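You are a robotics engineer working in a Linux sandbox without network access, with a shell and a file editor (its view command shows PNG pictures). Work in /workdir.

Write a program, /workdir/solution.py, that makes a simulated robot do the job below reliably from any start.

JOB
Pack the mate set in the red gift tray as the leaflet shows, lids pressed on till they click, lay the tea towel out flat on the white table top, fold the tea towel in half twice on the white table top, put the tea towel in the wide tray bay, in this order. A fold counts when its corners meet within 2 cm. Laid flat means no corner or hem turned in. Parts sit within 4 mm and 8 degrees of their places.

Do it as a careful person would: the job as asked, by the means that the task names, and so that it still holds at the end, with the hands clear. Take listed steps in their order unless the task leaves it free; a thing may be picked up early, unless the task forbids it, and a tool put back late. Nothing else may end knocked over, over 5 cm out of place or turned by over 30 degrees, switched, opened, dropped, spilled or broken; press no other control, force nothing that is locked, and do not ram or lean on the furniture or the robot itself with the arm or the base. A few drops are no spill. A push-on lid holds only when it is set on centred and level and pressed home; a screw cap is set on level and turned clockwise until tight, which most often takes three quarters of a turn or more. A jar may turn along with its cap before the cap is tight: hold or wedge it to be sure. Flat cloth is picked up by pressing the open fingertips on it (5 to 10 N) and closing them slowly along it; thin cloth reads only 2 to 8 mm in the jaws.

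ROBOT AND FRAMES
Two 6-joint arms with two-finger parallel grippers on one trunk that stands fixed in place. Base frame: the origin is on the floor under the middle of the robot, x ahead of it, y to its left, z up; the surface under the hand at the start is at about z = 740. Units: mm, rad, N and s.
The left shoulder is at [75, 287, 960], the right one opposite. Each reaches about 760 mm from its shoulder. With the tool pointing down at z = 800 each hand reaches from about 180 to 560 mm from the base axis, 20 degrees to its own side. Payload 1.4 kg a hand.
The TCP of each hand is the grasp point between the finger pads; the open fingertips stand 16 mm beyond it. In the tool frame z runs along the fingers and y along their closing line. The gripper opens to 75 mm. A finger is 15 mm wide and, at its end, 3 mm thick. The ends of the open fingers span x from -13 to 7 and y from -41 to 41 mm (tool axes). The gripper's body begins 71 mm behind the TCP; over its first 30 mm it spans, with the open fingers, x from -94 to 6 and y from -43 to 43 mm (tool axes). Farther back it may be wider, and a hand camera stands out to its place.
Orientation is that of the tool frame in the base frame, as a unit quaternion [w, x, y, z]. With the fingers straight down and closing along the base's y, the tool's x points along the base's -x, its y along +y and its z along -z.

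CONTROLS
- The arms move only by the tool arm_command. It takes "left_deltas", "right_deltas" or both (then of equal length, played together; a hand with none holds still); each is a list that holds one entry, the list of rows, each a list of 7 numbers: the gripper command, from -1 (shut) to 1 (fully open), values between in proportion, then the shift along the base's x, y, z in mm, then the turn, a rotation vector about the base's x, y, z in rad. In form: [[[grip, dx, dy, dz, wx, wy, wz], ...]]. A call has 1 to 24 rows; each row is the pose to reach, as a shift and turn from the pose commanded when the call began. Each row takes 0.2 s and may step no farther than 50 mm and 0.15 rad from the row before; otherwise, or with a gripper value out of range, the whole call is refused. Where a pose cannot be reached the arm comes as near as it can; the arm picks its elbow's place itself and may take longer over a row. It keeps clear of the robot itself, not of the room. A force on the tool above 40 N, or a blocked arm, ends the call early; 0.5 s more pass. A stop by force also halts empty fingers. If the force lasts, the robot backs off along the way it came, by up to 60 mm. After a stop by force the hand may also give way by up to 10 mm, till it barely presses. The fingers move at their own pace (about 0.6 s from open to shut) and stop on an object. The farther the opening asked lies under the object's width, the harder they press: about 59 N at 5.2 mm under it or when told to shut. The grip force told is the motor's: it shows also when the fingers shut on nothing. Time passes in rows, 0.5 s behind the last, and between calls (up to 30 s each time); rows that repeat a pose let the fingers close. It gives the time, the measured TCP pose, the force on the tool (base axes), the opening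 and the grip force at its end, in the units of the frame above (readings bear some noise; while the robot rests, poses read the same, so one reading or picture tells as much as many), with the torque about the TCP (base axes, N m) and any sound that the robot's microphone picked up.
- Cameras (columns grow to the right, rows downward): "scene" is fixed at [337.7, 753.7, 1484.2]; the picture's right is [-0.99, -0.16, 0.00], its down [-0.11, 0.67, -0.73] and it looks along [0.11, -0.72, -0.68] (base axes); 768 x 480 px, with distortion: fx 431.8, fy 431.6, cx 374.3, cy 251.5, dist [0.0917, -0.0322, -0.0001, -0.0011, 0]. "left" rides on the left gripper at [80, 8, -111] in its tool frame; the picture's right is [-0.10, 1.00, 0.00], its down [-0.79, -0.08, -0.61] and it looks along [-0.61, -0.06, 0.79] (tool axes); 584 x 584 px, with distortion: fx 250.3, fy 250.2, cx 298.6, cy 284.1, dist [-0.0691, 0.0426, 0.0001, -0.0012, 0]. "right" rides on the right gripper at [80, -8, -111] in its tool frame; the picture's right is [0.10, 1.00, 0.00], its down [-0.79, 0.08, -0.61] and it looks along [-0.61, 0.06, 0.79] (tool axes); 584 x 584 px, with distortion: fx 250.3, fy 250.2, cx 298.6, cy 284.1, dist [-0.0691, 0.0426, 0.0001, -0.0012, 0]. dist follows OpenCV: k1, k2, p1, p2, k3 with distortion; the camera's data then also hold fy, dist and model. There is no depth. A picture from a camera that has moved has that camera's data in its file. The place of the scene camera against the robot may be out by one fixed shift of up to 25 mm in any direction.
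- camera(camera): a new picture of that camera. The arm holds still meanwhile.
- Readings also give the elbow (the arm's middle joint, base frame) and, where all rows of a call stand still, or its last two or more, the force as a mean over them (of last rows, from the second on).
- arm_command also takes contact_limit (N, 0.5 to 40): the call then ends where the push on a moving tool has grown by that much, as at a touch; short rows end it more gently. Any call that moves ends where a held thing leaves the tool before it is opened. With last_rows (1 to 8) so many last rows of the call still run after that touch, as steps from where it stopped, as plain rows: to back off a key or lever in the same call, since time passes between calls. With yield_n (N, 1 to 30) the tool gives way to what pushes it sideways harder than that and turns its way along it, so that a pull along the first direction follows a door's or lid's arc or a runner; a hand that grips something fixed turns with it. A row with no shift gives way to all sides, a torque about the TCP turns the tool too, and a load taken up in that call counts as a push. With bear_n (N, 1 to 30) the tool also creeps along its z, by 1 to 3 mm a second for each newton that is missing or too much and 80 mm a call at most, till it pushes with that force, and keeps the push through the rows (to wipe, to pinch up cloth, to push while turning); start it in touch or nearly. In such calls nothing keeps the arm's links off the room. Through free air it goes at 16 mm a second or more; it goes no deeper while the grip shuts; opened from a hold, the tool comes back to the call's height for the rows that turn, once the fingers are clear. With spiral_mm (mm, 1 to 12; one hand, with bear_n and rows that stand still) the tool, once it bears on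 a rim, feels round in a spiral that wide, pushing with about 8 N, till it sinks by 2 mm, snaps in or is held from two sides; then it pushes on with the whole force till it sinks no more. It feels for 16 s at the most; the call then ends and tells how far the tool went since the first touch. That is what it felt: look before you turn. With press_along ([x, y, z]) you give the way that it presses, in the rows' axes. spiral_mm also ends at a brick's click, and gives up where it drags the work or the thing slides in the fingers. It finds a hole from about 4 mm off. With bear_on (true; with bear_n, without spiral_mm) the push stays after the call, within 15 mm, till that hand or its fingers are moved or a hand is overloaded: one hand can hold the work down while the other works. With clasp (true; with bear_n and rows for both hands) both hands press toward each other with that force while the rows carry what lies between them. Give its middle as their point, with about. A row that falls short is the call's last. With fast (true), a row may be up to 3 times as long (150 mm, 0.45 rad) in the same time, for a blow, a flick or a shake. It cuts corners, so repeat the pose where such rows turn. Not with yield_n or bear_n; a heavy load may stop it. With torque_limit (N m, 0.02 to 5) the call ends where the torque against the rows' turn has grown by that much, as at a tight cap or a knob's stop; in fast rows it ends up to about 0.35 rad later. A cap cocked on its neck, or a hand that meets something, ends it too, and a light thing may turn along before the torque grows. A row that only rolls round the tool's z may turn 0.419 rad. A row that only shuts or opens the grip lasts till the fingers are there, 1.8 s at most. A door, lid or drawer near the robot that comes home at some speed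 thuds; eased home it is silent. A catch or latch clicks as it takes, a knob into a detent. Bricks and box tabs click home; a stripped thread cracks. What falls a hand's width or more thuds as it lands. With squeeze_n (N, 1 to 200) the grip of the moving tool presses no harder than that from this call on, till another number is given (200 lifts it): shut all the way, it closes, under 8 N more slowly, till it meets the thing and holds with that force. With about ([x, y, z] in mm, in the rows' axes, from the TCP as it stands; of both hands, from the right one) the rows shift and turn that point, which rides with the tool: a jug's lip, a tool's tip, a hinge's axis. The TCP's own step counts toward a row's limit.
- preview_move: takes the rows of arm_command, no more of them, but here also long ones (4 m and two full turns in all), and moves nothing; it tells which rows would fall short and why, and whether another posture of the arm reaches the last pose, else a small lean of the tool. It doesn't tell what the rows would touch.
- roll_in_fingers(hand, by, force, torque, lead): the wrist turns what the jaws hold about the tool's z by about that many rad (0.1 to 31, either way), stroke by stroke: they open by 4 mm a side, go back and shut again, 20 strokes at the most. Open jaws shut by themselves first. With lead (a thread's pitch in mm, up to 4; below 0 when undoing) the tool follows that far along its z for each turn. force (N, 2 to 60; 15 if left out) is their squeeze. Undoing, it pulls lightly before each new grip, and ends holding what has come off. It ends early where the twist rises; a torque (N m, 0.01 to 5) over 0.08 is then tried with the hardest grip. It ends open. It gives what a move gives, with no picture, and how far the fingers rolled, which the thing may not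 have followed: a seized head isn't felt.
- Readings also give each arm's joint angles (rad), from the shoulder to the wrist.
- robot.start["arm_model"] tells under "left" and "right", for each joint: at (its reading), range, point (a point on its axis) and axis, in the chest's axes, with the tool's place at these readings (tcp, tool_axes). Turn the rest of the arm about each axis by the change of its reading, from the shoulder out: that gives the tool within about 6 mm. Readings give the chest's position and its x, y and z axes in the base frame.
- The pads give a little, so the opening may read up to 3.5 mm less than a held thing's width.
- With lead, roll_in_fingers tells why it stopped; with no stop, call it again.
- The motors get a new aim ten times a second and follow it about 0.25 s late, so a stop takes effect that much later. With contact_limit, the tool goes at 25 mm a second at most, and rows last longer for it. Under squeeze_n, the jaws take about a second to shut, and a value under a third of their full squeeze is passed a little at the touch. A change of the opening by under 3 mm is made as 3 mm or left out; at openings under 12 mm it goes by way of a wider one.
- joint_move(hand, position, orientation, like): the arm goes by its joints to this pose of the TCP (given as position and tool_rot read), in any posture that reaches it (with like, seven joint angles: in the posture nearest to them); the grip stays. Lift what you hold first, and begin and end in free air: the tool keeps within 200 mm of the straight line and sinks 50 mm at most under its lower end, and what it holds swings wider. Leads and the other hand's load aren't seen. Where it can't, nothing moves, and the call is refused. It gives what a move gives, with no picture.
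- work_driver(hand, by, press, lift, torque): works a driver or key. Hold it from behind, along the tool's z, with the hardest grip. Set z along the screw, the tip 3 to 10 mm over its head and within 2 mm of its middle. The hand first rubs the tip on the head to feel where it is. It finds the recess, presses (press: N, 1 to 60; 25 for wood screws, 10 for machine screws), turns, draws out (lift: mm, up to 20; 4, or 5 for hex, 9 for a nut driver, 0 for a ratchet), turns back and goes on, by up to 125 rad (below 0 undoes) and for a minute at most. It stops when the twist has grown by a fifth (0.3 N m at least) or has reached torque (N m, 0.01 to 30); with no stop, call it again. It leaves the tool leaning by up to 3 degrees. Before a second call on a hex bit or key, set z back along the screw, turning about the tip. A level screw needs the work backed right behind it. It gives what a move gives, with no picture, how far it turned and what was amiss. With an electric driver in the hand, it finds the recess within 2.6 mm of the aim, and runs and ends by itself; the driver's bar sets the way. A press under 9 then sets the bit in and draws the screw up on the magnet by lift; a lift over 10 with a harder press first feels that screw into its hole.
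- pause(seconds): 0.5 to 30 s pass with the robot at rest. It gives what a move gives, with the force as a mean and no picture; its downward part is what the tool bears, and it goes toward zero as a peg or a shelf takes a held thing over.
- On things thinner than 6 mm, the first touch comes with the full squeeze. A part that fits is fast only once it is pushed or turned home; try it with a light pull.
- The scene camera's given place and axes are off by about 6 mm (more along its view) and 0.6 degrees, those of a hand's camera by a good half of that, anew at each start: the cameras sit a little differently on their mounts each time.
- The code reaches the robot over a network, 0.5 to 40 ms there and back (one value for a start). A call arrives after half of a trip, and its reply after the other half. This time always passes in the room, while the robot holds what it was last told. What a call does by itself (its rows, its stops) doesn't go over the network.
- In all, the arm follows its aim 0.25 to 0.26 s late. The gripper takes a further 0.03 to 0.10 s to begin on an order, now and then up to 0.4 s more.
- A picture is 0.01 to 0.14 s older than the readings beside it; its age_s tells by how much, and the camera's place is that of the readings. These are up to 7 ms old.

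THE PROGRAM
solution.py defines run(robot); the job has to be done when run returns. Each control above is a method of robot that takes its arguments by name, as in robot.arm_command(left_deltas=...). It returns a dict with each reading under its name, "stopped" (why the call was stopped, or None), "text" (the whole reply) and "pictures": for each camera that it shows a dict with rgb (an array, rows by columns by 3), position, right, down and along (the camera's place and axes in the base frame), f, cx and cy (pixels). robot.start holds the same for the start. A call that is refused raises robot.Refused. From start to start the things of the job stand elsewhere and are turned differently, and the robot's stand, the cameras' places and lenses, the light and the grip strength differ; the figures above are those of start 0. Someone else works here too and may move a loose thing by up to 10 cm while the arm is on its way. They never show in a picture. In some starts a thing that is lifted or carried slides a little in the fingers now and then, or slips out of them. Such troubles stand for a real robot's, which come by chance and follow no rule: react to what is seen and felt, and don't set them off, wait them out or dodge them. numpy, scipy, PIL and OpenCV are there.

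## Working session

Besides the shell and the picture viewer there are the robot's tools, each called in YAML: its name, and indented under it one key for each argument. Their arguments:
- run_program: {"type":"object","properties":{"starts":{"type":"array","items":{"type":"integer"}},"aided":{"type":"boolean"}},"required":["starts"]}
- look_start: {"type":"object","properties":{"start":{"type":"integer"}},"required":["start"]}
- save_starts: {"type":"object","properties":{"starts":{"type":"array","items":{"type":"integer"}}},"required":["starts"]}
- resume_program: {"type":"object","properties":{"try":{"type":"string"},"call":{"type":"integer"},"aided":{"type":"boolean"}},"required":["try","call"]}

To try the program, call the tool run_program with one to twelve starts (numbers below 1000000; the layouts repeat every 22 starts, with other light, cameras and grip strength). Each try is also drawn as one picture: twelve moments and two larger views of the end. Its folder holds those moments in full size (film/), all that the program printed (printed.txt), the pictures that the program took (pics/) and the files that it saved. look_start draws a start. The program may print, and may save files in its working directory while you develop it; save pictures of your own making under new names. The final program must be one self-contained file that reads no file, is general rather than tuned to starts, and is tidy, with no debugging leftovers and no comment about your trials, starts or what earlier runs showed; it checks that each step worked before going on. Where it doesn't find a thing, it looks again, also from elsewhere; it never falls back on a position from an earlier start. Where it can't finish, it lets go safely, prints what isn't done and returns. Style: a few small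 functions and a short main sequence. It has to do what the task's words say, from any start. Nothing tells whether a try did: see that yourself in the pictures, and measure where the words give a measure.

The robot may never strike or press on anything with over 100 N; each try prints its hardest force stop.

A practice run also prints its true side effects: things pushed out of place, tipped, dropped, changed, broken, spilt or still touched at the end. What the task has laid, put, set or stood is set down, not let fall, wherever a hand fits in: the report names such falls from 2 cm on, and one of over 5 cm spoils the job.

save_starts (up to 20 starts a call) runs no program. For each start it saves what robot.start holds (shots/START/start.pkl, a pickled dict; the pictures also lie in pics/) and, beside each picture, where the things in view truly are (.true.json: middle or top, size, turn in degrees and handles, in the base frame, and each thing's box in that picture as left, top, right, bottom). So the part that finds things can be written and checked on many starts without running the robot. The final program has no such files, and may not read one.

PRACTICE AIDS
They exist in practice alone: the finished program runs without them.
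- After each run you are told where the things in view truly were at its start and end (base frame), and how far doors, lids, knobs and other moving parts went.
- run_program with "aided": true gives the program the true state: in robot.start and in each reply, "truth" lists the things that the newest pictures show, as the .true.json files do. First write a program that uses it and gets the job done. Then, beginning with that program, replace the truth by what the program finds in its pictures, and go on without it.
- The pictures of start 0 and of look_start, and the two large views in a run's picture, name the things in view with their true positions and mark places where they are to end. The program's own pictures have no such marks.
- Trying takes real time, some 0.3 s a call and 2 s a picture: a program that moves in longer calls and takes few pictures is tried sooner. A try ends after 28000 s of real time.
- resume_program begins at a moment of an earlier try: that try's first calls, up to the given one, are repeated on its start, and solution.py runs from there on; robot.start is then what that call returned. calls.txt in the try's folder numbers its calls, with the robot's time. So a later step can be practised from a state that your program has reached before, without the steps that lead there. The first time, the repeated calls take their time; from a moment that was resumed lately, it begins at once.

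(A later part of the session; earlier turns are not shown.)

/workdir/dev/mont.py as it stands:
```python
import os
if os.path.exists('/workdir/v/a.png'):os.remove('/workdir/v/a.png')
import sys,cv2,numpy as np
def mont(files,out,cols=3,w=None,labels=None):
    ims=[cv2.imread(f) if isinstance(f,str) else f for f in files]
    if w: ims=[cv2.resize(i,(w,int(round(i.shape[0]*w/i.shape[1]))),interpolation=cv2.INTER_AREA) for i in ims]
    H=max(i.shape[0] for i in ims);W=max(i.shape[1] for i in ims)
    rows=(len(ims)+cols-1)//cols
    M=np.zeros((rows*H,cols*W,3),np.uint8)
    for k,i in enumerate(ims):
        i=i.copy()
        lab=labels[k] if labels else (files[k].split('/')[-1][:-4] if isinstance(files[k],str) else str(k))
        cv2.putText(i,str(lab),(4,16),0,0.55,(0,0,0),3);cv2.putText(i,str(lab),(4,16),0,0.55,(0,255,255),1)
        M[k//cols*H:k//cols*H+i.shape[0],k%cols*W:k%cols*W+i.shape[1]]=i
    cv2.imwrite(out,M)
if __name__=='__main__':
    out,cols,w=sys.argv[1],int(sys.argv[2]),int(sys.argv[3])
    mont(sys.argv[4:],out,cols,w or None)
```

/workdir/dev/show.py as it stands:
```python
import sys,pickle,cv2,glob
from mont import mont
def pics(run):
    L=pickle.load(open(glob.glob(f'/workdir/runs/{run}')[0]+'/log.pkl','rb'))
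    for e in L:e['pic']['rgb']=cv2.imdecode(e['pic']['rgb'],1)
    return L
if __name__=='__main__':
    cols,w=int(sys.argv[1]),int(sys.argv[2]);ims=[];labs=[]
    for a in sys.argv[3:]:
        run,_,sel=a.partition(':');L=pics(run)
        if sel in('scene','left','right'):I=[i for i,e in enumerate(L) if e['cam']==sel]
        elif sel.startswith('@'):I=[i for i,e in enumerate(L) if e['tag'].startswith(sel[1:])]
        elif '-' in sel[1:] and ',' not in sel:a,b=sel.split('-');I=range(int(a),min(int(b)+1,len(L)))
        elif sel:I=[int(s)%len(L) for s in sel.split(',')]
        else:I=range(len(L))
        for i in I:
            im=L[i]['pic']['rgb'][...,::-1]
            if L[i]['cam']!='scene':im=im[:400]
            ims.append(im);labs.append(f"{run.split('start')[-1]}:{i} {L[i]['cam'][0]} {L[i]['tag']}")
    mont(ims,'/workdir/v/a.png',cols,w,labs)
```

```bash
cd /workdir; cat src/hands.py
```

```text
# ---------------------------------------------------------------- handling cloth

CORNER_GRIP = np.array([29.0, 12.0, 0.0])


def yaw_of(frame):
    return wrap(heading(frame[:, 1]) - 90)


def pinch_pose(arm, point, yaw, leeway=10):
    """The point, or else the nearest that can be reached, with a steep frame near this yaw that has level fingertips."""
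    best = np.clip((point[0] - 480) / 4, 0, 16) * np.cos(np.radians(yaw))
    options = sorted(product(range(-leeway, leeway + 1, 10), range(-36, 61, 4)), key=lambda pair: abs(pair[0]) + abs(pair[1] - best))
    for shift in range(0, 80, 8):
        spot = np.maximum(point + shift * unit(at([390, point[1]], point[2]) - point), [205, -1000, 0])
        for swing, tilt in options:
            poses = [tip_at(at(spot, TABLE + z), facing(yaw + swing, tilt)) for z in (0, 60)]
            if all(arm.reaches(*pose, 0.04) and off_base(pose) > 0 for pose in poses):
                return spot, poses[0][1]
    raise Trouble(f"the {arm.name} hand cannot reach the towel")


def reachable(arm, point, frame):
    """The hand's pose with its fingertips at a point; it leans away from the frame only as reach demands."""
    return tip_at(point, arm.leaned(*tip_at(point, frame)))


def sweep(paths, frames, step=30.0, within=12.0):
    """Takes the fingertips of one or both hands along these points."""
    travel({arm: [reachable(arm, np.maximum(point, [195, -1000, 0]), frames[arm]) for point in points]
            for arm, points in paths.items()}, step, within)


def towel_view(bench, arm, point, frame):
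    """A picture from this pose of the open hand, without the packed half of the tray."""
    arm.gap = 75
    move(arm, point, arm.leaned(point, frame), step=45, within=25)
    view = View(arm)
    view.hide(placed(bench.tray, [(x, y, z) for x in (-150, 150) for y in (-212, -40) for z in (0, 100)]))
    return view


def look_down(bench, arm, point, frame, height):
    """A close picture of a place on the table, from a hand that stands much as it will when it grips there."""
    return towel_view(bench, arm, np.clip(at(point, CLOTH) - frame @ [35, 0, height], [205, -1000, 0], [500, 1000, 1200]), frame)


def hover(spots, heights):
    return {arm: [tip_at(at(point, TABLE + z), frame) for z in heights] for arm, (point, frame) in spots.items()}


def has_cloth(*arms):
    return all(arm.gap < 9 and 0.7 < arm.opening < 22 and arm.grip > 1.5 for arm in arms)


def close_on(spots, push=7):
    """Closes the fingertips along the cloth that they press on, and lifts a little. Tells whether they hold it."""
    def rows(heights):
        return {arm: [tip_at(at(point, floor[arm] + z), frame) for z in heights] for arm, (point, frame) in spots.items()}

    floor, start = {arm: tips(arm)[2] for arm in spots}, max(arm.gap for arm in spots)
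    say('floor', [round(float(z - TABLE), 1) for z in floor.values()])  #D
    for _ in range(8):
        gap = np.clip(max(arm.opening for arm in spots) - 4, 0, start)
        gaps = np.r_[np.linspace(gap, 0, 3 + int(gap / 5)), 0, 0, 0, 0]
        if not play(rows(0 * gaps), {arm: np.where(gaps > 12, gaps, 0) for arm in spots}, push)["stopped"]:
            break
    play(rows([0, 0, 6, 12, 12]), pushes=[3, 0, 0, 0, 0])
    say('held', [(arm.opening, arm.grip) for arm in spots])  #D
    return has_cloth(*spots)


def pinch(arm, spot, gap, push):
    """Comes down on a spot, a point and a frame, with the fingers this far open, and pinches the cloth."""
    arm.gap = gap
    travel(hover({arm: spot}, [110, 25]), 40, 4)
    play(hover({arm: spot}, [16, 8, 3, 2, 2, 2]), pushes=[0, 0, 0, 2, 4, 5])
    return close_on({arm: spot}, push)


def pinch_corner(arm, corner, gap):
    """Pinches a corner. The fingers come from within and open there, so that they first lay over what stands up."""
    def rows(way):
        return {arm: [tip_at(at(point + corner[1] @ [x, y, 0], TABLE + z), frame) for x, y, z in way]}

    point, frame = pinch_pose(arm, placed(corner, CORNER_GRIP), heading(-corner[1][:, 0] * arm.side) - 90, 90)
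    say('take_end', arm.name, True, point, 0, round(yaw_of(frame)), gap)  #D
    arm.gap = 13
    travel(rows([(22, 55, 75), (22, 52, 20)]), 40, 5)
    way = [(21, 38, 16), (20, 24, 14), (18, 10, 13), (16, 0, 12), (11, 0, 12), (5, 0, 12), *[(0, 0, z) for z in (12, 12, 7, 3, 2, 2, 2)]]
    play(rows(way), {arm: [13] * 4 + [22, 32] + [gap] * 7}, [0] * 10 + [2, 4, 5])
    return close_on({arm: (point, frame)})


def raise_hands(arms):
    """Draws the hands up from the table, round the robot's base plate."""
    sweep({arm: [np.maximum(tips(arm) + z * UP, [x, -1000, 0]) for x, z in ((215, 35), (262, 70), (280, 130))] for arm in arms},
          {arm: arm.frame for arm in arms}, 25, 40)


def release(bench, *arms):
    """Lays what the hands hold on the free part of the table, opens them and draws them up out of the cloth."""
    if high := [arm for arm in arms if arm.gap < 9 and tips(arm)[2] > TABLE + 45]:
        places = {arm: np.clip(tips(arm), [0, bench.tray_edge + 45, TABLE + 90], [500, bench.tray_edge + 600, 2000]) for arm in high}
        sweep({arm: [place, at(place, TABLE + 20)] for arm, place in places.items()}, {arm: facing(yaw_of(arm.frame)) for arm in high})
    if low := [arm for arm in arms if tips(arm)[2] < TABLE + 110]:
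        fingers({arm: max(50, arm.gap) for arm in low})
        raise_hands(low)


def smooth_out(outward, start=12, end=56):
    """Opens the fingers along the cloth, each hand in its direction: the inner finger stays and the outer one draws the cloth flat."""
    spots = {arm: (tips(arm) - arm.gap / 2 * outward[arm] * (arm.gap > 9), arm.frame) for arm in outward}
    play(hover({arm: (tips(arm), arm.frame) for arm in outward}, (5, 2, 2, 2)), pushes=[0, 1, 2, 2])
    gaps = np.linspace(start, end, 6)
    play({arm: [tip_at(at(point + outward[arm] * gap / 2, tips(arm)[2]), frame) for gap in gaps] for arm, (point, frame) in spots.items()},
         {arm: gaps for arm in outward}, 2)
    ease(*outward)
    return spots


def stroke(spots, outward):
    """Lifts the fingers, sets the inner one on its spot again and smooths the cloth farther outward."""
    travel(hover({arm: (tips(arm), arm.frame) for arm in spots}, [38]), 20, 20)
    for arm in spots:
        arm.gap = 24
    travel(hover({arm: (point + 12 * outward[arm], frame) for arm, (point, frame) in spots.items()}, (38, 38, 30)), 25, 3)
    smooth_out(outward, 24, 66)


def sideways(arms):
    return {arm: unit(at(arm.frame[:, 1], 0)) * arm.side for arm in arms}


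def sweep_open(arm, corner, insets, height=9):
    """Sweeps a corner that is turned in open along its diagonal, and smooths it outward from each of these insets."""
    outward = -unit(corner[1] @ [1, 1, 0])
    for inset in insets:
        spots = [pinch_pose(arm, corner[0] - outward * back, wrap(heading(outward) - 90, 180), 20) for back in (inset + 45, inset)]
        arm.gap = 13
        travel({arm: [tip_at(at(spots[k][0], TABLE + z), spots[1][1]) for k, z in ((0, 70), (0, height + 3), (1, height))]}, 22, 6)
        smooth_out({arm: unit(at(arm.frame[:, 1], 0)) * np.sign(arm.frame[:, 1] @ outward)}, 13, 72)
        move(arm, arm.point + 45 * UP, step=20, within=30)
    raise_hands([arm])


# ---------------------------------------------------------------- taking hold of the towel

HANG_WAY = (0, 480), (0, 600), (0, 600), (0, 600), (110, 575), (150, 470), (200, 400), (270, 330), (350, 260), (430, 200), (430, 200)


def take_corner(bench, arm, end, outward):
    """Pinches the corner, or else the end of the stripe, at one end of a long edge. Returns the yaw for holding it, or None."""
    for attempt in range(3):
        view = look_down(bench, arm, end - 25 * outward, pinch_pose(arm, end - 15 * outward, 0, 90)[1], 140)
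        corner = corner_near(corners_in(view), end, 60)
        if not corner or corner.frame[:, 0] @ outward > -0.2 or corner.openness == TURNED:
            break
        if pinch_corner(arm, joined(corner, (np.array([2, 5, 0]) * attempt, np.eye(3))), 44 + 5 * attempt):
            return wrap(yaw_of(arm.frame) - heading(-corner.frame[:, 0] * arm.side) + 90)
        release(bench, arm)
    return take_stripe(bench, arm, end, unit(outward * [2.5, 1, 0]), reach=90)


def find_stripe_end(bench, arm, near, outward, yaw, reach):
    """The end of a stripe, at its height as two pictures tell it, and the direction along it; or None."""
    rays, heights = [], CLOTH + np.arange(0, 50, 2.0)[:, None]
    for _ in range(4):
        view = look_down(bench, arm, near + 15 * outward + 60 * len(rays) * np.cross(outward, UP), facing(yaw), 140)
        if not (found := stripe_end(view, near, outward, reach)):
            return None
        if length((found[0] - near)[:2]) < 40:
            rays.append(view.ground(view.project(found[0]), heights))
        near = found[0]
        if len(rays) == 2:
            near = rays[0][length(rays[0] - rays[1]).argmin()]
            break
    say('stripe_end', near, found[1], len(rays))  #D
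    return near, found[1]


def take_stripe(bench, arm, near, outward, yaw=0, inset=13, aside=4, gap=42, push=7, reach=200):
    """Pinches the hem at the end of a stripe. Returns the yaw for holding it, or None."""
    for attempt in range(4):
        if found := find_stripe_end(bench, arm, near, outward, yaw, reach):
            near, inward = found
            aligned = heading(inward * (-1 if outward[0] > 0.5 else 1))
            point = near + (inset + 6 * attempt - 0.3 * (near[2] - CLOTH)) * inward + (aside + 6 * attempt) * toward(aligned - 90 * arm.side)
            spot = pinch_pose(arm, at(np.maximum(point, [0, bench.tray_edge + 40, 0]), CLOTH), aligned, 90)
            say('take_end', arm.name, False, spot[0], 0, round(yaw_of(spot[1])), gap)  #D
            if pinch(arm, spot, gap, push):
                return float(np.clip(wrap(yaw_of(arm.frame) - aligned), -60, 60))
            release(bench, arm)
    return None


def trailing_end(bench, arm, point, outward):
    """The green point that lies farthest out in a direction, as seen from above a place; or None."""
    TAG[0] = 'T drag'  #D
    green = green_points(look_down(bench, arm, point, facing(0), 220))
    TAG[0] = 'T end'  #D
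    green = green[green[:, 1] > bench.tray_edge + 10]
    return green[(green @ outward).argmax()] if len(green) else None


def take_heap(bench, green):
    """Draws a heap open by the end of its top stripe and takes the two corners that this lays bare. Returns the yaws for holding it."""
    left, right, y = bench.left, bench.right, bench.right_edge + 45
    near = min(green[list(np.unravel_index(cdist(green, green).argmax(), (len(green),) * 2))], key=lambda end: end[0])
    frames = {left: facing(0), right: facing(10, 10)}
    if take_stripe(bench, right, green.mean(0) + [20, -80, 0], toward(-80), yaw=70, inset=30, aside=0, gap=48, push=10) is None:
        return {right: None}
    start = tips(right)
    sweep({right: [start + [0, -20, 25], at(start + [10, -70, 0], TABLE + 150), [380, near[1] - 190, TABLE + 230],
                   [390, near[1] - 270, TABLE + 150], [390, near[1] - 320, TABLE + 70]]}, frames)
    end = trailing_end(bench, left, near + [30, -60, 0], toward(135))
    if end is None or end[1] < max(tips(right)[1] + 230, bench.tray_edge + 60):
        park(left)
        sweep({right: [at(tips(right), TABLE + 260), [340, y + 230, TABLE + 260], [320, y + 90, TABLE + 100], [300, y, TABLE + 20]]}, frames)
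        release(bench, right)
        park(right)
        end = trailing_end(bench, left, [290, y + 150, 0], toward(135))
    if end is None or take_stripe(bench, left, end, toward(190)) is None:
        return {right: None}
    raise_hands([left, right])
    if has_cloth(right):
        sweep({right: [[380, y, TABLE + 150], [355, y, TABLE + 60], [345, y, TABLE + 20]],
               left: [[370, y + 330, TABLE + 170], *[[345, y + 350, TABLE + 170]] * 2]}, frames)
        release(bench, right)
    sweep({left: [[335, y + 440, TABLE + 120]]}, frames)
    end = trailing_end(bench, right, [330, y + 50, 0], toward(205))
    return {left: 0, right: None if end is None else take_stripe(bench, right, end, toward(185))}


def hand_over(bench, holder, taker):
    """Lets the towel hang free from one hand and draws it down to that hand's side. The other pinches the corner that hung lowest."""
    y, outward = bench.tray_edge + 210 - 120 * holder.side, toward(90 * taker.side)
    park(taker)
    raise_hands([holder])
    points = [at(tips(holder), TABLE + 380), *(np.array([320, y + holder.side * out, TABLE + z]) for out, z in HANG_WAY)]
    poses = [reachable(holder, point, facing(holder.bearing(point), (point[2] - TABLE) / 6)) for point in points]
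    travel({holder: poses[:5]}, 30, 40)
    scene('high')  #D
    play({holder: poses[5:]}, fast=True)
    scene('drawn')  #D
    end = trailing_end(bench, taker, [320, y + 60 * holder.side, 0], outward) if has_cloth(holder) else None
    return None if end is None else take_stripe(bench, taker, end, outward, reach=80)


def take_diagonal(bench, corners, green):
    """Takes the towel, however it lies, by two opposite corners. Returns the yaws for holding it."""
    left, right, yaw = bench.left, bench.right, None
    within = [corner for corner in corners if length(corner.point - right.foot) < 600 and corner.point[1] > bench.tray_edge + 30]
    if green[:, 1].max() < bench.tray_edge + 70:
        point = green[length(green - placed(bench.tray, BAY + [100, 55, 0])).argmin()]
        yaw = 0 if pinch(right, pinch_pose(right, point, 0), 50, 10) else None
    elif within:
        yaw = take_corner(bench, right, within[0].point, -within[0].frame[:, 0])
    elif take_stripe(bench, left, green[green[:, 1].argmax()], toward(90), reach=120) is not None:
        yaw = hand_over(bench, left, right)
        release(bench, left)
    return {right: yaw, left: None if yaw is None or hand_over(bench, right, left) is None else 0}


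def take_edge(bench, ends):
    """Takes the towel by the right and the left end of an edge, each a point and a way outward. Returns the yaws for holding it."""
    left, right = bench.left, bench.right
    park(left)
    if (yaw := take_corner(bench, right, *ends[0])) is None:
        return {right: None}
    offset = at(tips(right) - ends[1][0], 0)
    if offset[1] > -250:  # the right hand makes room for the left
        x = ends[1][0][0] + np.sign(offset[0]) * min(abs(offset[0]), np.sqrt(max(offset @ offset - 290 ** 2, 0)))
        raise_hands([right])
        sweep({right: [[np.clip(x, 290, 480), ends[1][0][1] - 290, TABLE + 90]]}, {right: right.frame})
    return {right: yaw, left: take_corner(bench, left, *ends[1])}


def take_free_corner(bench):
    """The towel lies doubled along its diagonal. The left hand changes over to the right hand's neighbour along the long edge."""
    release(bench, bench.left)
    end = trailing_end(bench, bench.left, [430, tips(bench.right)[1] + 340, 0], toward(38))
    return None if end is None else take_corner(bench, bench.left, end, toward(15))


# ---------------------------------------------------------------- laying the towel out

DIAGONAL = 440.0  # hands that can draw farther apart than this hold opposite corners
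LANDING = (326, 350), (232, 318), (218, 215), (180, 170), (128, 143), (86, 105), (55, 85), (35, 58), (20, 40), (5, 21), (0, 10)


def stretch(bench, frames, start):
    """Draws the raised hands apart until the towel is taut. Returns the y of each hand, or None after a slip."""
    left, right = bench.left, bench.right
    span = length(tips(left) - tips(right))
    for wanted in np.arange(np.clip(span - 25, 270, 560), 580, 20):
        sweep({right: [[400, start, 960]], left: [[400, start + wanted, 960]]}, frames, within=40)
        span = tips(left)[1] - tips(right)[1]
        say('stretch', round(wanted), round(span))  #D
        if not has_cloth(left, right):
            return None
        if 9 < wanted - span < 40:
            break
    return {right: start, left: start + span - 6}


def lay_out(bench, yaws, edge):
    """Lets the towel hang from both hands and lays it down so quickly that its hem trails as it lands.

    The held edge ends as the near or the far one; a diagonal always as the near one. Returns the hands' span, or 0 after a slip."""
    def points(way):
        return {arm: [np.array([x, y, TABLE + z]) for x, z in way] for arm, y in sides.items()}

    frames = {arm: facing(yaw, 16 * (edge == "far") * np.cos(np.radians(yaw))) for arm, yaw in yaws.items()}
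    raise_hands(frames)
    if not (sides := stretch(bench, frames, bench.right_edge + 45)):
        return 0
    span = sides[bench.left] - sides[bench.right]
    way = [(537 - distance if edge == "far" and span < DIAGONAL else 218 + distance, height * (1 if span < DIAGONAL else 0.8)) for distance, height in LANDING]
    sweep(points([(380, 375), (way[0][0], 375), *[way[0]] * 4]), frames, 20)
    scene('hang')  #D
    play({arm: [reachable(arm, point, frames[arm]) for point in path] for arm, path in points(way[1:-2]).items()}, fast=True)
    sweep(points(way[-2:]), {arm: pinch_pose(arm, at([way[-1][0], sides[arm]], CLOTH), yaw)[1] for arm, yaw in yaws.items()}, 25)
    say('RESULT lay', edge, round(span)); scene('lay ' + edge)  #D
    if span < DIAGONAL and all(abs(yaw) < 35 for yaw in yaws.values()):
        smooth_out(sideways(frames))
    return span


def overview(bench):
    """The corners and the green points of the towel, from four pictures of the left hand."""
    park(bench.right)
    seen, green, corners = [], [], []
    for x, y in ((280, 400), (390, 400), (370, 110), (270, 90)):
        view = towel_view(bench, bench.left, np.array([x, bench.right_edge + y, 1020]), facing(0, 6))
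        seen += [(length(corner.point - view.eye[0]), corner) for corner in corners_in(view)]
        green.append(green_points(view))
    for _, corner in sorted(seen, key=lambda entry: entry[0]):
        corners += [] if corner_near(corners, corner.point, 40) else [corner]
    say('corners', [(c.point[:2].round(), 'TEO'[c.openness]) for c in corners])  #D
    if sum(map(len, green)) < 30:
        raise Trouble("the towel is not to be seen")
    return corners, np.vstack(green)


def look_closer(bench, place):
    """The corner at this pose as a close picture shows it, or None."""
    arm, other = (bench.left, bench.right)[::1 if place[1][1, 0] < 0 else -1]
    park(other)
    inside = placed(place, [30, 20, 0])
    TAG[0] = 'T closer'  #D
    return corner_near(corners_in(look_down(bench, arm, inside, pinch_pose(arm, inside, 0, 90)[1], 170)), place[0], 40)


def flat_corners(bench, corners):
    """Near right, near left, far right and far left corner, if they lie as those of a flat towel; else None."""
    for first in corners:
        places = [joined(first, (at(TOWEL * [x, y], 0), about(1, x * np.pi) @ about(0, y * np.pi))) for y in (0, 1) for x in (0, 1)]
        four = [corner_near(corners, point, 70) for point, _ in places]
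        if four.count(None) < 2 and abs(first.frame[1, 0]) > 0.95:
            four = [corner or look_closer(bench, place) for corner, place in zip(four, places)]
            say('RESULT four', [c and 'TEO'[c.openness] for c in four], all(four) and pdist([c.point for c in four]) - pdist([p for p, _ in places]))  #D
            if all(four) and np.abs(pdist([corner.point for corner in four]) - pdist([point for point, _ in places])).max() < 21:
                return sorted(four, key=lambda corner: (corner.frame[0, 1] < 0, corner.frame[1, 0] < 0))
            break
    return None


def edge_ends(corners, green, edge):
    """The right and the left end of the near or the far edge, each with its outward direction."""
    outwards = [toward(side * (45 if edge == "far" else 135)) for side in (-1, 1)]
    points = np.vstack([green, *(corner.point for corner in corners)])
    return [(points[(points @ outward).argmax()], outward) for outward in outwards]


def promise(corners, green, edge, laid):
    """How good an edge is to take the towel by: best with open corners, and not the one that was laid last."""
    (right, _), (left, _) = edge_ends(corners, green, edge)
    marks = [corner.openness if (corner := corner_near(corners, end, 55)) else EARED for end in (right, left)]
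    return min(marks) - 1.2 * (laid[-1:] == [edge]) - laid[-2:].count(edge) / 2 - 9 * (left[1] - right[1] < 330)


def spread(bench, heaped):
    """Lifts and lays the towel until it lies flat. Returns its corners."""
    laid = []
    while True:
        TAG[0] = 'T overview'  #D
        corners, green = overview(bench)
        say('STATE', len(laid), corners_truth(), laid)  #D
        four = flat_corners(bench, corners)
        if four and min(corner.openness for corner in four) >= (OPEN if len(laid) < 3 else EARED):
            say('FLAT', len(laid), corners_truth())  #D
            return four
        if bench.late:
            raise Trouble("the towel does not lie flat")
        TAG[0] = 'T end'  #D
        edge = max(("near", "far"), key=lambda edge: promise(corners, green, edge, laid))
        say('RESULT plan', edge, promise(corners, green, edge, laid), bool(four))  #D
        if promise(corners, green, edge, laid) > -5 and (len(corners) > 1 or len(laid) % 4 < 3):
            yaws = take_edge(bench, edge_ends(corners, green, edge))
        else:
            park(bench.left)
            edge, yaws = "near", take_heap(bench, green) if heaped and not laid else take_diagonal(bench, corners, green)
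        laid.append(edge)
        if None not in yaws.values() and lay_out(bench, yaws, edge) > DIAGONAL:
            laid[-1], yaws[bench.left] = "near", take_free_corner(bench)
            if None not in yaws.values():
                lay_out(bench, yaws, "near")
        release(bench, bench.right, bench.left)
```

```bash
cd /workdir; cat src/towel.py; cat src/vision.py; cat dev/sm.sh; cat dev/dry12.py
```

```text
# ---------------------------------------------------------------- seeing the towel

TOWEL = np.array([460.0, 345.0])
CLOTH = TABLE + 2
GREEN, CREAM = (-1, 2, -1), (3, 4, -6)
STRIPES = (18.6, 34.6), (46.0, 53.0)
FIRST_DOT, DOT_RADII = np.array([101.5, 48, 0]), np.array([8.2, 15.8, 0])
TURNED, EARED, OPEN = range(3)
Corner = namedtuple("Corner", "point frame openness")  # its x runs along the long edge and its y along the short one


def greens(view):
    mask = (view.tint(GREEN) > 0.42) & (view.g - view.r > -0.03) & (view.g - view.b > 0.12) & (view.g > -1.9)
    return cv2.medianBlur(np.uint8(mask), 3) & view.free


def green_points(view):
    """Points of the towel's stripes and dots, as they lie on the table."""
    pixels = pixels_of(greens(view))
    points = view.ground(pixels, CLOTH) if len(pixels) else np.zeros((0, 3))
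    points = points[(np.abs(points[:, :2] - [390, 100]) < [270, 560]).all(1)]
    if len(points) < 30:
        return points[:0]
    points = points[::1 + len(points) // 1000]
    groups = fclusterdata(points, 85, "distance")
    return points[groups == np.bincount(groups).argmax()]


def stripe_end(view, near, outward, reach):
    """The outer end of the largest piece of stripe near a point, and the direction along it from there; or None."""
    mask = greens(view)
    pixels = pixels_of(mask)
    if len(pixels):
        mask[tuple(pixels[length(view.ground(pixels, CLOTH) - near) > reach].T[::-1])] = 0
    pixels = pixels_of(largest_patch(mask))
    if len(pixels) < 200:
        return None
    points = view.ground(pixels, CLOTH + 8)
    apart = length(points - points[(points @ outward).argmax()])
    last, piece = points[apart < 24], points[apart < 60]
    inward = np.linalg.eigh(np.cov(piece.T))[1][:, 2]
    inward *= np.sign(inward @ (piece.mean(0) - last.mean(0)) + 1e-9)
    return last.mean(0) + inward * np.percentile((last - last.mean(0)) @ inward, 3), inward


def corner_outline(view, eye):
    curves = [FIRST_DOT + circle(0, 1, 0, 340, 16) * DOT_RADII]
    for low, high in STRIPES:
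        curves += [line([low, 95, 0], [low, 32, 0], 9), line([high, 32, 0], [high, 95, 0], 9)]
    layer = view.tint(GREEN)
    return [(points if eye[2] > 0 else points[::-1], layer) for points in curves]


def dots_in(view):
    """The middle of each dot in the picture, with the heading of its short axis."""
    count, labels = cv2.connectedComponents(greens(view))
    for label in range(1, count):
        points = view.ground(pixels_of(labels == label), CLOTH)
        if len(points) > 15:
            sizes, axes = np.linalg.eigh(np.cov(points[:, :2].T))
            if np.all(np.abs(2 * np.sqrt(np.abs(sizes)) - DOT_RADII[:2]) < [4, 6]):
                yield points.mean(0), heading(axes[:, 0])


def patch(view, layer, pose, xs, ys):
    """A layer of the picture on a millimetre grid that spans these x and y of a pose's own frame."""
    grid = np.stack(np.meshgrid(np.arange(*xs), np.arange(*ys), [0], indexing="ij"), -1)[:, :, 0]
    return sample(layer, view.project(placed(pose, grid)))


def openness(view, pose):
    """TURNED if the wide stripe ends short of the corner's hem, EARED if the table shows where its tip should be."""
    x, y = np.argwhere(patch(view, greens(view), pose, (0, 40), (-25, 65))).T - [[0], [25]]
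    end = np.percentile([*y[(x > 17) & (x < 36)], 65], 3)
    if end > 15 or y.max() < 45:
        return TURNED
    tip, cream = joined(pose, ([np.percentile(x[y > end + 19], 3) - 19, end - 1, 0], np.eye(3))), view.tint(CREAM)
    table = np.median([*patch(view, cream, tip, (-14, -6), (-12, 25)).flat, *patch(view, cream, tip, (-14, 14), (-14, -6)).flat])
    cloth = np.percentile(patch(view, cream, tip, (58, 70), (4, 30)), 70)
    SCORE.append(round((patch(view, cream, tip, (3, 11), (4, 12)).mean() - table) / (cloth - table), 2))  #D
    return OPEN if patch(view, cream, tip, (3, 11), (4, 12)).mean() - table > 0.3 * (cloth - table) else EARED


def corners_in(view):
    """The corners that the picture shows, found by their stripes and their first dot."""
    green, found = greens(view), []
    stripe = line([26.6, 35, 0], [26.6, 90, 0], 8)
    beyond = np.array([[x, y, 0] for x in range(6, 47, 5) for y in (-32, -39)])

    def covered(pose, points, mask=green):
        return sample(mask, view.project(placed(pose, points)), 0).mean()

    for (middle, yaw), swing, flip in product(dots_in(view), (0, 180), (0, np.pi)):
        frame = about(2, np.radians(yaw + swing)) @ about(0, flip)
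        guess = middle - frame @ FIRST_DOT, frame
        if covered(guess, stripe) > 0.3 and covered(guess, beyond) < 0.5:
            scale = 250 / length(guess[0] - view.eye[0])
            pose, share = fit([view], corner_outline, guess, [6, 6, 4, 3, 3, 5], (round(9 * scale), round(1 + 3 * scale), 2))
            if share > 0.68 and covered(pose, stripe) > 0.7 and covered(pose, beyond, view.free - green) > 0.9:
                frame = about(2, np.radians(heading(pose[1][:, 0]))) @ about(0, np.pi * (pose[1][2, 2] < 0))
                pose = view.ground(view.project(pose[0]), CLOTH + 2)[0], frame
                found.append(Corner(*pose, openness(view, pose)))
    return found


def corner_under(view, top):
    """Where the corner under this one lies, as told by what shows of the lower layer and by the width of the fold."""
    y = np.argwhere(patch(view, greens(view), top, (-15, 65), (-50, 225)))[:, 1] - 50
    rim, crease = np.percentile(y, [0.4, 99.6])
    cream = patch(view, view.tint(CREAM), top, (-45, 6), (12, 40)).mean(1)
    table, cloth = np.median(cream[:15]), np.percentile(patch(view, view.tint(CREAM), top, (60, 75), (10, 70)), 60)
    beyond = 1.3 * (ramp((cream[10:] - table) / max(cloth - table, 0.1), 0.25, 0.55).sum() - 6)
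    say('under', round(beyond, 1), rim, crease)  #D
    return placed(top, [-max(beyond, 0), rim if rim < -3 else max(2 * crease - TOWEL[1], 0), 0])


def corner_near(corners, point, reach):
    """The corner nearest to a point, or None if there is none within reach."""
    apart = [length((corner.point - point)[:2]) for corner in corners]
    return corners[np.argmin(apart)] if corners and min(apart) < reach else None


def table_edge(view, near, reach):
    """The y of the table's left edge abreast of a point, looked for within reach of it."""
    steps, best = np.arange(-reach, reach + 1.0), []
    x, y = np.meshgrid(np.arange(-150, 151, 5.0), steps, indexing="ij")
    plain = view.free & (1 - cv2.dilate(greens(view), np.ones((7, 7))))
    for slope in np.linspace(-0.04, 0.04, 9):
        pixels = view.project(at(near, TABLE) + np.dstack([x, y + slope * x, 0 * x]))
        light, free = sample(view.g + view.b, pixels), sample(plain, pixels, 0)
        fall = (np.clip(light[:, :-6] - light[:, 6:], -0.3, 0.6) * free[:, :-6] * free[:, 6:]).sum(0)
        fall = np.convolve(fall, [1, 2, 3, 2, 1], "same")
        best.append((fall.max(), near[1] + steps[fall.argmax() + 3]))
    return max(best)[1]


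def patches(view, height):
    """The green patches of a picture, largest first, as points at this height."""
    count, labels, stats, _ = cv2.connectedComponentsWithStats(greens(view), connectivity=4)
    return [view.ground(pixels_of(labels == label), height) for label in 1 + np.argsort(-stats[1:, 4]) if stats[label, 4] > 15]


def end_near(view, guess, height):
    """An end of the folded towel, as its wide stripe shows it: the middle of its hem, with x pointing inward. Or None."""
    for points in patches(view, height):
        along = np.linalg.eigh(np.cov(points.T))[1][:, 2]
        inward = np.cross(along, UP) * np.sign(np.cross(along, UP) @ guess[1][:, 0])
        low, high = np.percentile((points - points.mean(0)) @ along, [0.3, 99.7])
        hem = at(points.mean(0) + along * (low + high) / 2 - inward * np.mean(STRIPES[0]), CLOTH)
        if high - low > 110 and length((hem - guess[0])[:2]) < 120 and inward @ guess[1][:, 0] > 0.5:
            say('RESULT end', hem, round(heading(inward)), 'width', round(high - low), 'prior', guess[0][:2], round(heading(guess[1][:, 0])))  #D
            return hem, about(2, np.radians(heading(inward)))
    say('RESULT end None')  #D
    return None


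def lower_hem(view, tip, side):
    """The x of the lower layer's hem, whose stripe shows on the outer side of the fingertips; or None."""
    points = view.ground(pixels_of(greens(view)), CLOTH) - tip
    points = points[(np.abs(points[:, 0] - 30) < 90) & (np.abs(points[:, 1] * side - 24) < 26)]
    return tip[0] + ahead if len(points) > 40 and (ahead := np.percentile(points[:, 0], 99)) > 5 else None


# ---------------------------------------------------------------- pictures

FINGER_INSIDE = np.array([[-6.0, 0, 15.7], [-31, 0, -19.3]])
FINGER_OUTSIDE = np.array([[6.0, 3.4, 11.9], [6, 7.4, -10.6], [6, 17.8, -35.2]])


def finger_edges(side, opening):
    """The inner and the outer edge of a finger as the camera sees them, in the tool's frame."""
    return [(edge + [0, opening / 2, 0]) * [1, side, 1] for edge in (FINGER_INSIDE, FINGER_OUTSIDE)]


class View:
    """A picture of a hand's camera. The table is about 1 in `rgb`; r, g and b are the logarithms."""

    def __init__(self, arm):
        reply = arm.robot.camera(camera=arm.name)
        picture = reply["pictures"][arm.name]
        point, frame = joined(camera_pose(picture), undone(arm.mount))
        arm.q = inverse(point - arm.foot, frame)
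        keep(reply, arm.name, arm)  #D
        self.arm, self.q, self.eye, self.hand = arm, arm.q, arm.eye(), arm.pose()
        self.lens = np.array([[picture["f"], 0, picture["cx"]], [0, picture["fy"], picture["cy"]], [0, 0, 1]])
        self.distortion = np.array(picture["dist"], float)
        self.rgb = cv2.GaussianBlur(np.array(picture["rgb"], np.float32), (0, 0), 0.8) / np.float32(arm.white)
        self.r, self.g, self.b = np.moveaxis(np.log(self.rgb + 0.02), 2, 0)
        self.free = self.beside_hand()

    def beside_hand(self):
        """Mask of the pixels that the hand does not cover."""
        covered = np.zeros(self.r.shape, np.uint8)
        for side in (1, -1):
            inside, outside = finger_edges(side, self.arm.opening)
            root = [outside[-1] + (outside[-1] - outside[-2]) * 1.2, inside[-1] + [0, 0, -20]]
            shape = self.project(placed(self.hand, np.vstack([inside[::-1], outside, root])))
            cv2.fillPoly(covered, [np.int32(shape)], 1)
        covered = cv2.dilate(covered, np.ones((7, 7)))
        covered[366:, 90:500] = covered[430:] = 1
        return np.pad(1 - covered[3:-3, 3:-3], 3)

    def project(self, points):
        local = placed(undone(self.eye), points)
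        flat = local[..., :2] / np.maximum(local[..., 2:], 1.0)
        square = np.minimum((flat ** 2).sum(-1, keepdims=True), 4)
        k1, k2, p1, p2, _ = self.distortion
        bent = flat * (1 + k1 * square + k2 * square ** 2 + 2 * (flat @ [[p2], [p1]])) + square * [p2, p1]
        return bent * self.lens.diagonal()[:2] + self.lens[:2, 2]

    def ground(self, pixels, z=TABLE):
        """The points at height z that these pixels show."""
        flat = cv2.undistortPoints(np.array(pixels, float).reshape(-1, 1, 2), self.lens, self.distortion)[:, 0]
        rays = np.c_[flat, np.ones(len(flat))] @ self.eye[1].T
        return self.eye[0] + rays * (z - self.eye[0][2]) / np.minimum(rays[:, 2:], -0.05)

    def tint(self, weights):
        return weights[0] * self.r + weights[1] * self.g + weights[2] * self.b

    def hide(self, points):
        """Leaves out the part of the picture that the hull of these points covers."""
        ahead = points[placed(undone(self.eye), points)[:, 2] > 15]
        if len(ahead):
            cv2.fillConvexPoly(self.free, cv2.convexHull(np.int32(self.project(ahead))), 0)

    def shows(self, points):
        return sample(self.free, self.project(points), 0) > 0


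def sample(layer, pixels, order=1):
    return map_coordinates(layer, [pixels[..., 1], pixels[..., 0]], order=order)


def ramp(value, low, high):
    return np.clip((value - low) / (high - low), 0, 1)


def line(start, end, count):
    return np.linspace(start, end, count, dtype=float)


def circle(centre, radius, start=0, end=350, count=36):
    angles = np.radians(np.linspace(start, end, count))
    return centre + radius * np.c_[np.cos(angles), np.sin(angles), 0 * angles]


def find_edge(view, points, layer, reach):
    """Looks across a curve for the step at which the layer rises toward the curve's left."""
    pixels = view.project(points)
    normals = unit(np.gradient(pixels, axis=0)[:, ::-1] * [1, -1])
    offsets = np.arange(-reach - 1.5, reach + 1.51, 0.5)
    across = pixels[:, None] + normals[:, None] * offsets[:, None]
    values, free = sample(layer, across), sample(view.free, across, 0)
    colours = np.dstack([sample(view.rgb[..., channel], across) for channel in range(3)])
    rise = (values[:, 4:] - values[:, :-4]) * free[:, 4:] * free[:, :-4]
    change = length(colours[:, 4:] - colours[:, :-4])
    near = np.abs(np.arange(rise.shape[1]) - rise.argmax(1)[:, None]) <= 2
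    best, each = (change * near)[:, 1:-1].argmax(1) + 1, np.arange(len(points))
    before, peak, after = (change[each, best + k] for k in (-1, 0, 1))
    offset = offsets[best + 2] + np.clip((after - before) / (4 * (2 * peak - before - after) + 1e-9), -0.25, 0.25)
    good = (rise[each, best] > 0.1) & (free[each, best - 1] * free[each, best + 5] > 0) & view.shows(points)
    return pixels + normals * offset[:, None], normals * good[:, None]


def fit(views, outline, guess, spread, reaches=(8, 4, 2)):
    """Moves a thing's pose until its outline lies on the edges in the pictures.

    `outline(view, eye)` gives curves in the thing's own frame, each with the layer to look in.
    `spread` tells how far the pose may be from the guess: three shifts in mm and three turns in degrees.
    Returns the pose and the share of the outline that was found."""
    def pose_for(x):
        return joined(guess, ((x * spread)[:3], turn(np.radians(x * spread)[3:])))

    def misses(x):
        pose = pose_for(x)
        return np.concatenate([((view.project(placed(pose, points)) - pixels) * normals).sum(1)
                               for view, points, pixels, normals in found] + [2 * x])

    x = np.zeros(6)
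    for reach in reaches:
        pose, found = pose_for(x), []
        for view in views:
            curves = outline(view, placed(undone(pose), view.eye[0]))
            edges = [(points, *find_edge(view, placed(pose, points), layer, reach)) for points, layer in curves]
            found.append((view, *map(np.vstack, zip(*edges))))
        x = least_squares(misses, x, loss="soft_l1", f_scale=max(0.4, reach / 8), max_nfev=12).x
    hit = np.concatenate([normals.any(1) for *_, normals in found]) & (np.abs(misses(x)[:-6]) < 1.2)
    shown = sum(view.shows(placed(pose, points)).sum() for view, points, *_ in found)
    FITS.append((found, hit))  #D
    return pose_for(x), hit.sum() / max(shown, min(len(hit) * 0.6, 100))


def largest_patch(mask):
    count, labels, stats, _ = cv2.connectedComponentsWithStats(np.uint8(mask), connectivity=4)
    return labels == 1 + stats[1:, 4].argmax() if count > 1 else labels > 0


def pixels_of(mask):
    return np.argwhere(mask)[:, ::-1]
for f in /workdir/runs/$1_start*/log.txt; do echo "== $(echo $f | sed 's/.*start//; s/.log.txt//')"; awk '/^  t[0-9]/{t=$1; sub(/\..*/,"",t)} /^corners/{c=$0; gsub(/[^TEO]/,"",c)} /^STATE/{print t,$0,c} /^RESULT/{print t,$0}' $f | sed 's/np.float64//g; s/RESULT //; s/, /,/g; s/[()'"'"']//g' | grep -v -E " (end|plan|tray|laid2|edge) $2" | cut -c1-125; done
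from fake import *
np.set_printoptions(precision=1,suppress=True,linewidth=200)
G['STOP']=1e9
for te,tx,hi,tilt in ((-178,360,1.2,4),(-178,310,1,10),(-78,310,1.,34)):
    G['V']['high']=hi
    b=G['Bench'](G['Arm'](R,'left'),G['Arm'](R,'right'),(np.array([tx,te-212.5,740.]),np.eye(3)));b.d=np.zeros(3)
    G['BENCH'].append(b);G['TAG'][0]='T';G['say']('=====',te)
    R.towel=(at([208,b.right_edge+10],742),about(2,np.pi/2)@about(0,np.pi));R.size=(460,345)
    four=G['spread'](b,False);print('spread',[f[0] for f in four],R.t)
    old=G['stretch']
    def stretch(*a):
        r=old(*a);y=r[b.right];R.towel=(at([430,y-29],742),about(2,np.pi/2));R.size=(460,172)
        return {b.right:y,b.left:y+402}
    G['stretch']=stretch;G['table_edge']=lambda *a:te+705
    t,ex=G['first_fold'](b,[f.point for f in four[2:]]);print('fold1',t[0],G['heading'](t[1][:,0]),ex,R.t);G['stretch']=old
    o=G['shove']
    def shove(arm,end,*a,**k):
        m=o(arm,end,*a,**k);R.towel=G['joined'](G['joined'](m,G['undone'](end)),R.towel);print('  shove',end[0],'->',m[0],round(G['heading'](m[1][:,0])));return m
    G['shove']=shove
    c=G['second_fold'](b,t,ex);print('fold2',c[0],G['heading'](c[1][:,0]),R.t);R.size=(230,172)
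    G['park'](b.right,600)
    h=G['take_packet'](b,c);print('tilt',h,'tips',G['tips'](b.left))
    ot=G['travel']
    def travel(paths,*a,**k):
        for arm,p in paths.items():
            for q in p:
                B=G['placed'](q,G['HAND_BALLS'][:,:3]);r=G['HAND_BALLS'][:,3]
                rim=(np.hypot(np.maximum(np.abs(B[:,1]-te+4)-4,0),np.maximum(B[:,2]-775,0))-r).min()
                print('    ',q[0],q[1][:,2]*100,np.degrees(arm.joints(*q)).round(),'base',round(G['off_base'](q)),'low',round((B[:,2]-r).min()-740),'rim',round(rim))
        return ot(paths,*a,**k)
    G['travel']=travel
    e=G['trail_over_rim'](b,h);print('rim',e[0],G['heading'](e[1][:,0]),'bay',G['placed'](b.tray,G['BAY']),R.t);G['travel']=ot
    R.towel=G['joined'](e,(np.array([0,-86,0.]),np.eye(3)))
    try:G['draw_into_bay'](b,e)
    except G['Trouble'] as x:print(x)
    G['shove']=o;print(R.t)
```

```bash
cd /workdir/dev; python3 show.py 3 500 055_start16:36,37,38,39,41 ; cp ../v/a.png ../v/b.png; python3 show.py 3 500 055_start31:61,62,63,64,66; cd ..; grep -E "^PIC|RESULT" runs/055_start16/log.txt | sed -n 38,75p | cut -c1-220
```

```text
RESULT end [378.7 -63.9 742. ] 94 width 149 prior [371.2 -53. ] 96
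PIC 33 left T fold1 check [[433, 391, 745], [458, -70, 742], [468, -66, 741], [439, 396, 744]] 0.51 752.0
RESULT end [337.1 401.  742. ] -91 width 168 prior [323.7 409.5] -84
RESULT fold1 [[6.0], [10.0]] 03:[-6,-5,1] 12:[-10,-4,1] 32:[-29,462,3] max 466
PIC 34 left T slide [[433, 391, 745], [458, -70, 742], [468, -66, 741], [439, 396, 744]] 0.51 752.0
RESULT end [337.8 400.  742. ] -91 width 169 prior [337.1 401. ] -91
RESULT edge 700.9 way 153 03:[-6,-5,1] 12:[-10,-4,1] 32:[-29,462,3] max 466
PIC 35 left T slide [[403, 543, 730], [435, 76, 742], [446, 80, 741], [408, 548, 727]] 0.51 752.0
RESULT end [305.5 552.9 742. ] -89 width 168 prior [303.3 555.8] -87
RESULT edge 700.9 way 0 03:[-5,-5,3] 12:[-11,-4,1] 32:[-38,468,-14] max 473
PIC 36 left T aim [[403, 543, 730], [435, 76, 742], [446, 80, 741], [408, 548, 727]] 0.51 752.0
RESULT end [343.7  84.3 742. ] 93 width 170 prior [314.3  88. ] 91
PIC 37 left T under [[403, 544, 731], [435, 76, 742], [446, 80, 741], [407, 548, 726]] 0.51 752.0
RESULT held 2.9 35 4 depth 18 yaw 1
PIC 38 left T held [[400, 556, 752], [433, 87, 742], [443, 91, 741], [383, 550, 724]] 0.5 783.0
PIC 39 left T arc low [[444, 114, 799], [433, 87, 742], [443, 91, 741], [384, 177, 785]] 0.26 822.0
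PIC 40 left T arc laid [[442, 85, 775], [433, 87, 742], [443, 91, 741], [382, 147, 762]] 0.25 781.0
RESULT laid2 03:[60,-62,13] 12:[-10,-4,1] 32:[-61,56,21] max 87
PIC 41 left T fold2 done [[443, 77, 746], [433, 86, 742], [443, 91, 741], [385, 157, 745]] 0.26 764.0
RESULT end None
PIC 42 left T fold2 done [[443, 77, 746], [433, 86, 742], [443, 91, 741], [385, 157, 745]] 0.26 764.0
RESULT end None
RESULT trouble the folded towel is not where it should be
PIC 43 left T overview [[443, 77, 746], [433, 86, 742], [443, 91, 741], [385, 157, 745]] 0.26 764.0
PIC 44 left T overview [[443, 77, 746], [433, 86, 742], [443, 91, 741], [385, 157, 745]] 0.26 764.0
PIC 45 left T overview [[443, 77, 746], [433, 86, 742], [443, 91, 741], [385, 157, 745]] 0.26 764.0
PIC 46 left T overview [[443, 77, 746], [433, 86, 742], [443, 91, 741], [385, 157, 745]] 0.26 764.0
RESULT plan near -8.0 False
PIC 47 right T end [[443, 77, 746], [433, 86, 742], [443, 91, 741], [385, 157, 745]] 0.26 764.0
PIC 48 scene high [[384, 217, 1223], [275, 192, 915], [339, 124, 942], [383, 144, 1253]] 0.09 1366.0
PIC 49 scene drawn [[395, -279, 802], [295, -25, 746], [344, -81, 742], [342, -305, 839]] 0.25 973.0
PIC 50 left T drag [[383, -300, 801], [295, -25, 746], [344, -81, 742], [351, -320, 840]] 0.26 973.0
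PIC 51 left T end [[382, -301, 801], [295, -25, 746], [344, -81, 742], [351, -320, 840]] 0.26 973.0
PIC 52 left T end [[382, -300, 801], [295, -25, 746], [344, -81, 742], [350, -319, 839]] 0.26 973.0
PIC 53 scene hang [[549, -65, 937], [567, 318, 1040], [532, 317, 997], [573, -90, 970]] 0.14 1129.0
RESULT lay near 339
PIC 54 scene lay near [[374, -69, 744], [212, 257, 741], [258, 277, 740], [358, -98, 741]] 0.32 775.0
PIC 55 left T overview [[366, -85, 744], [193, 228, 741], [253, 266, 741], [355, -112, 741]] 0.35 781.0
```

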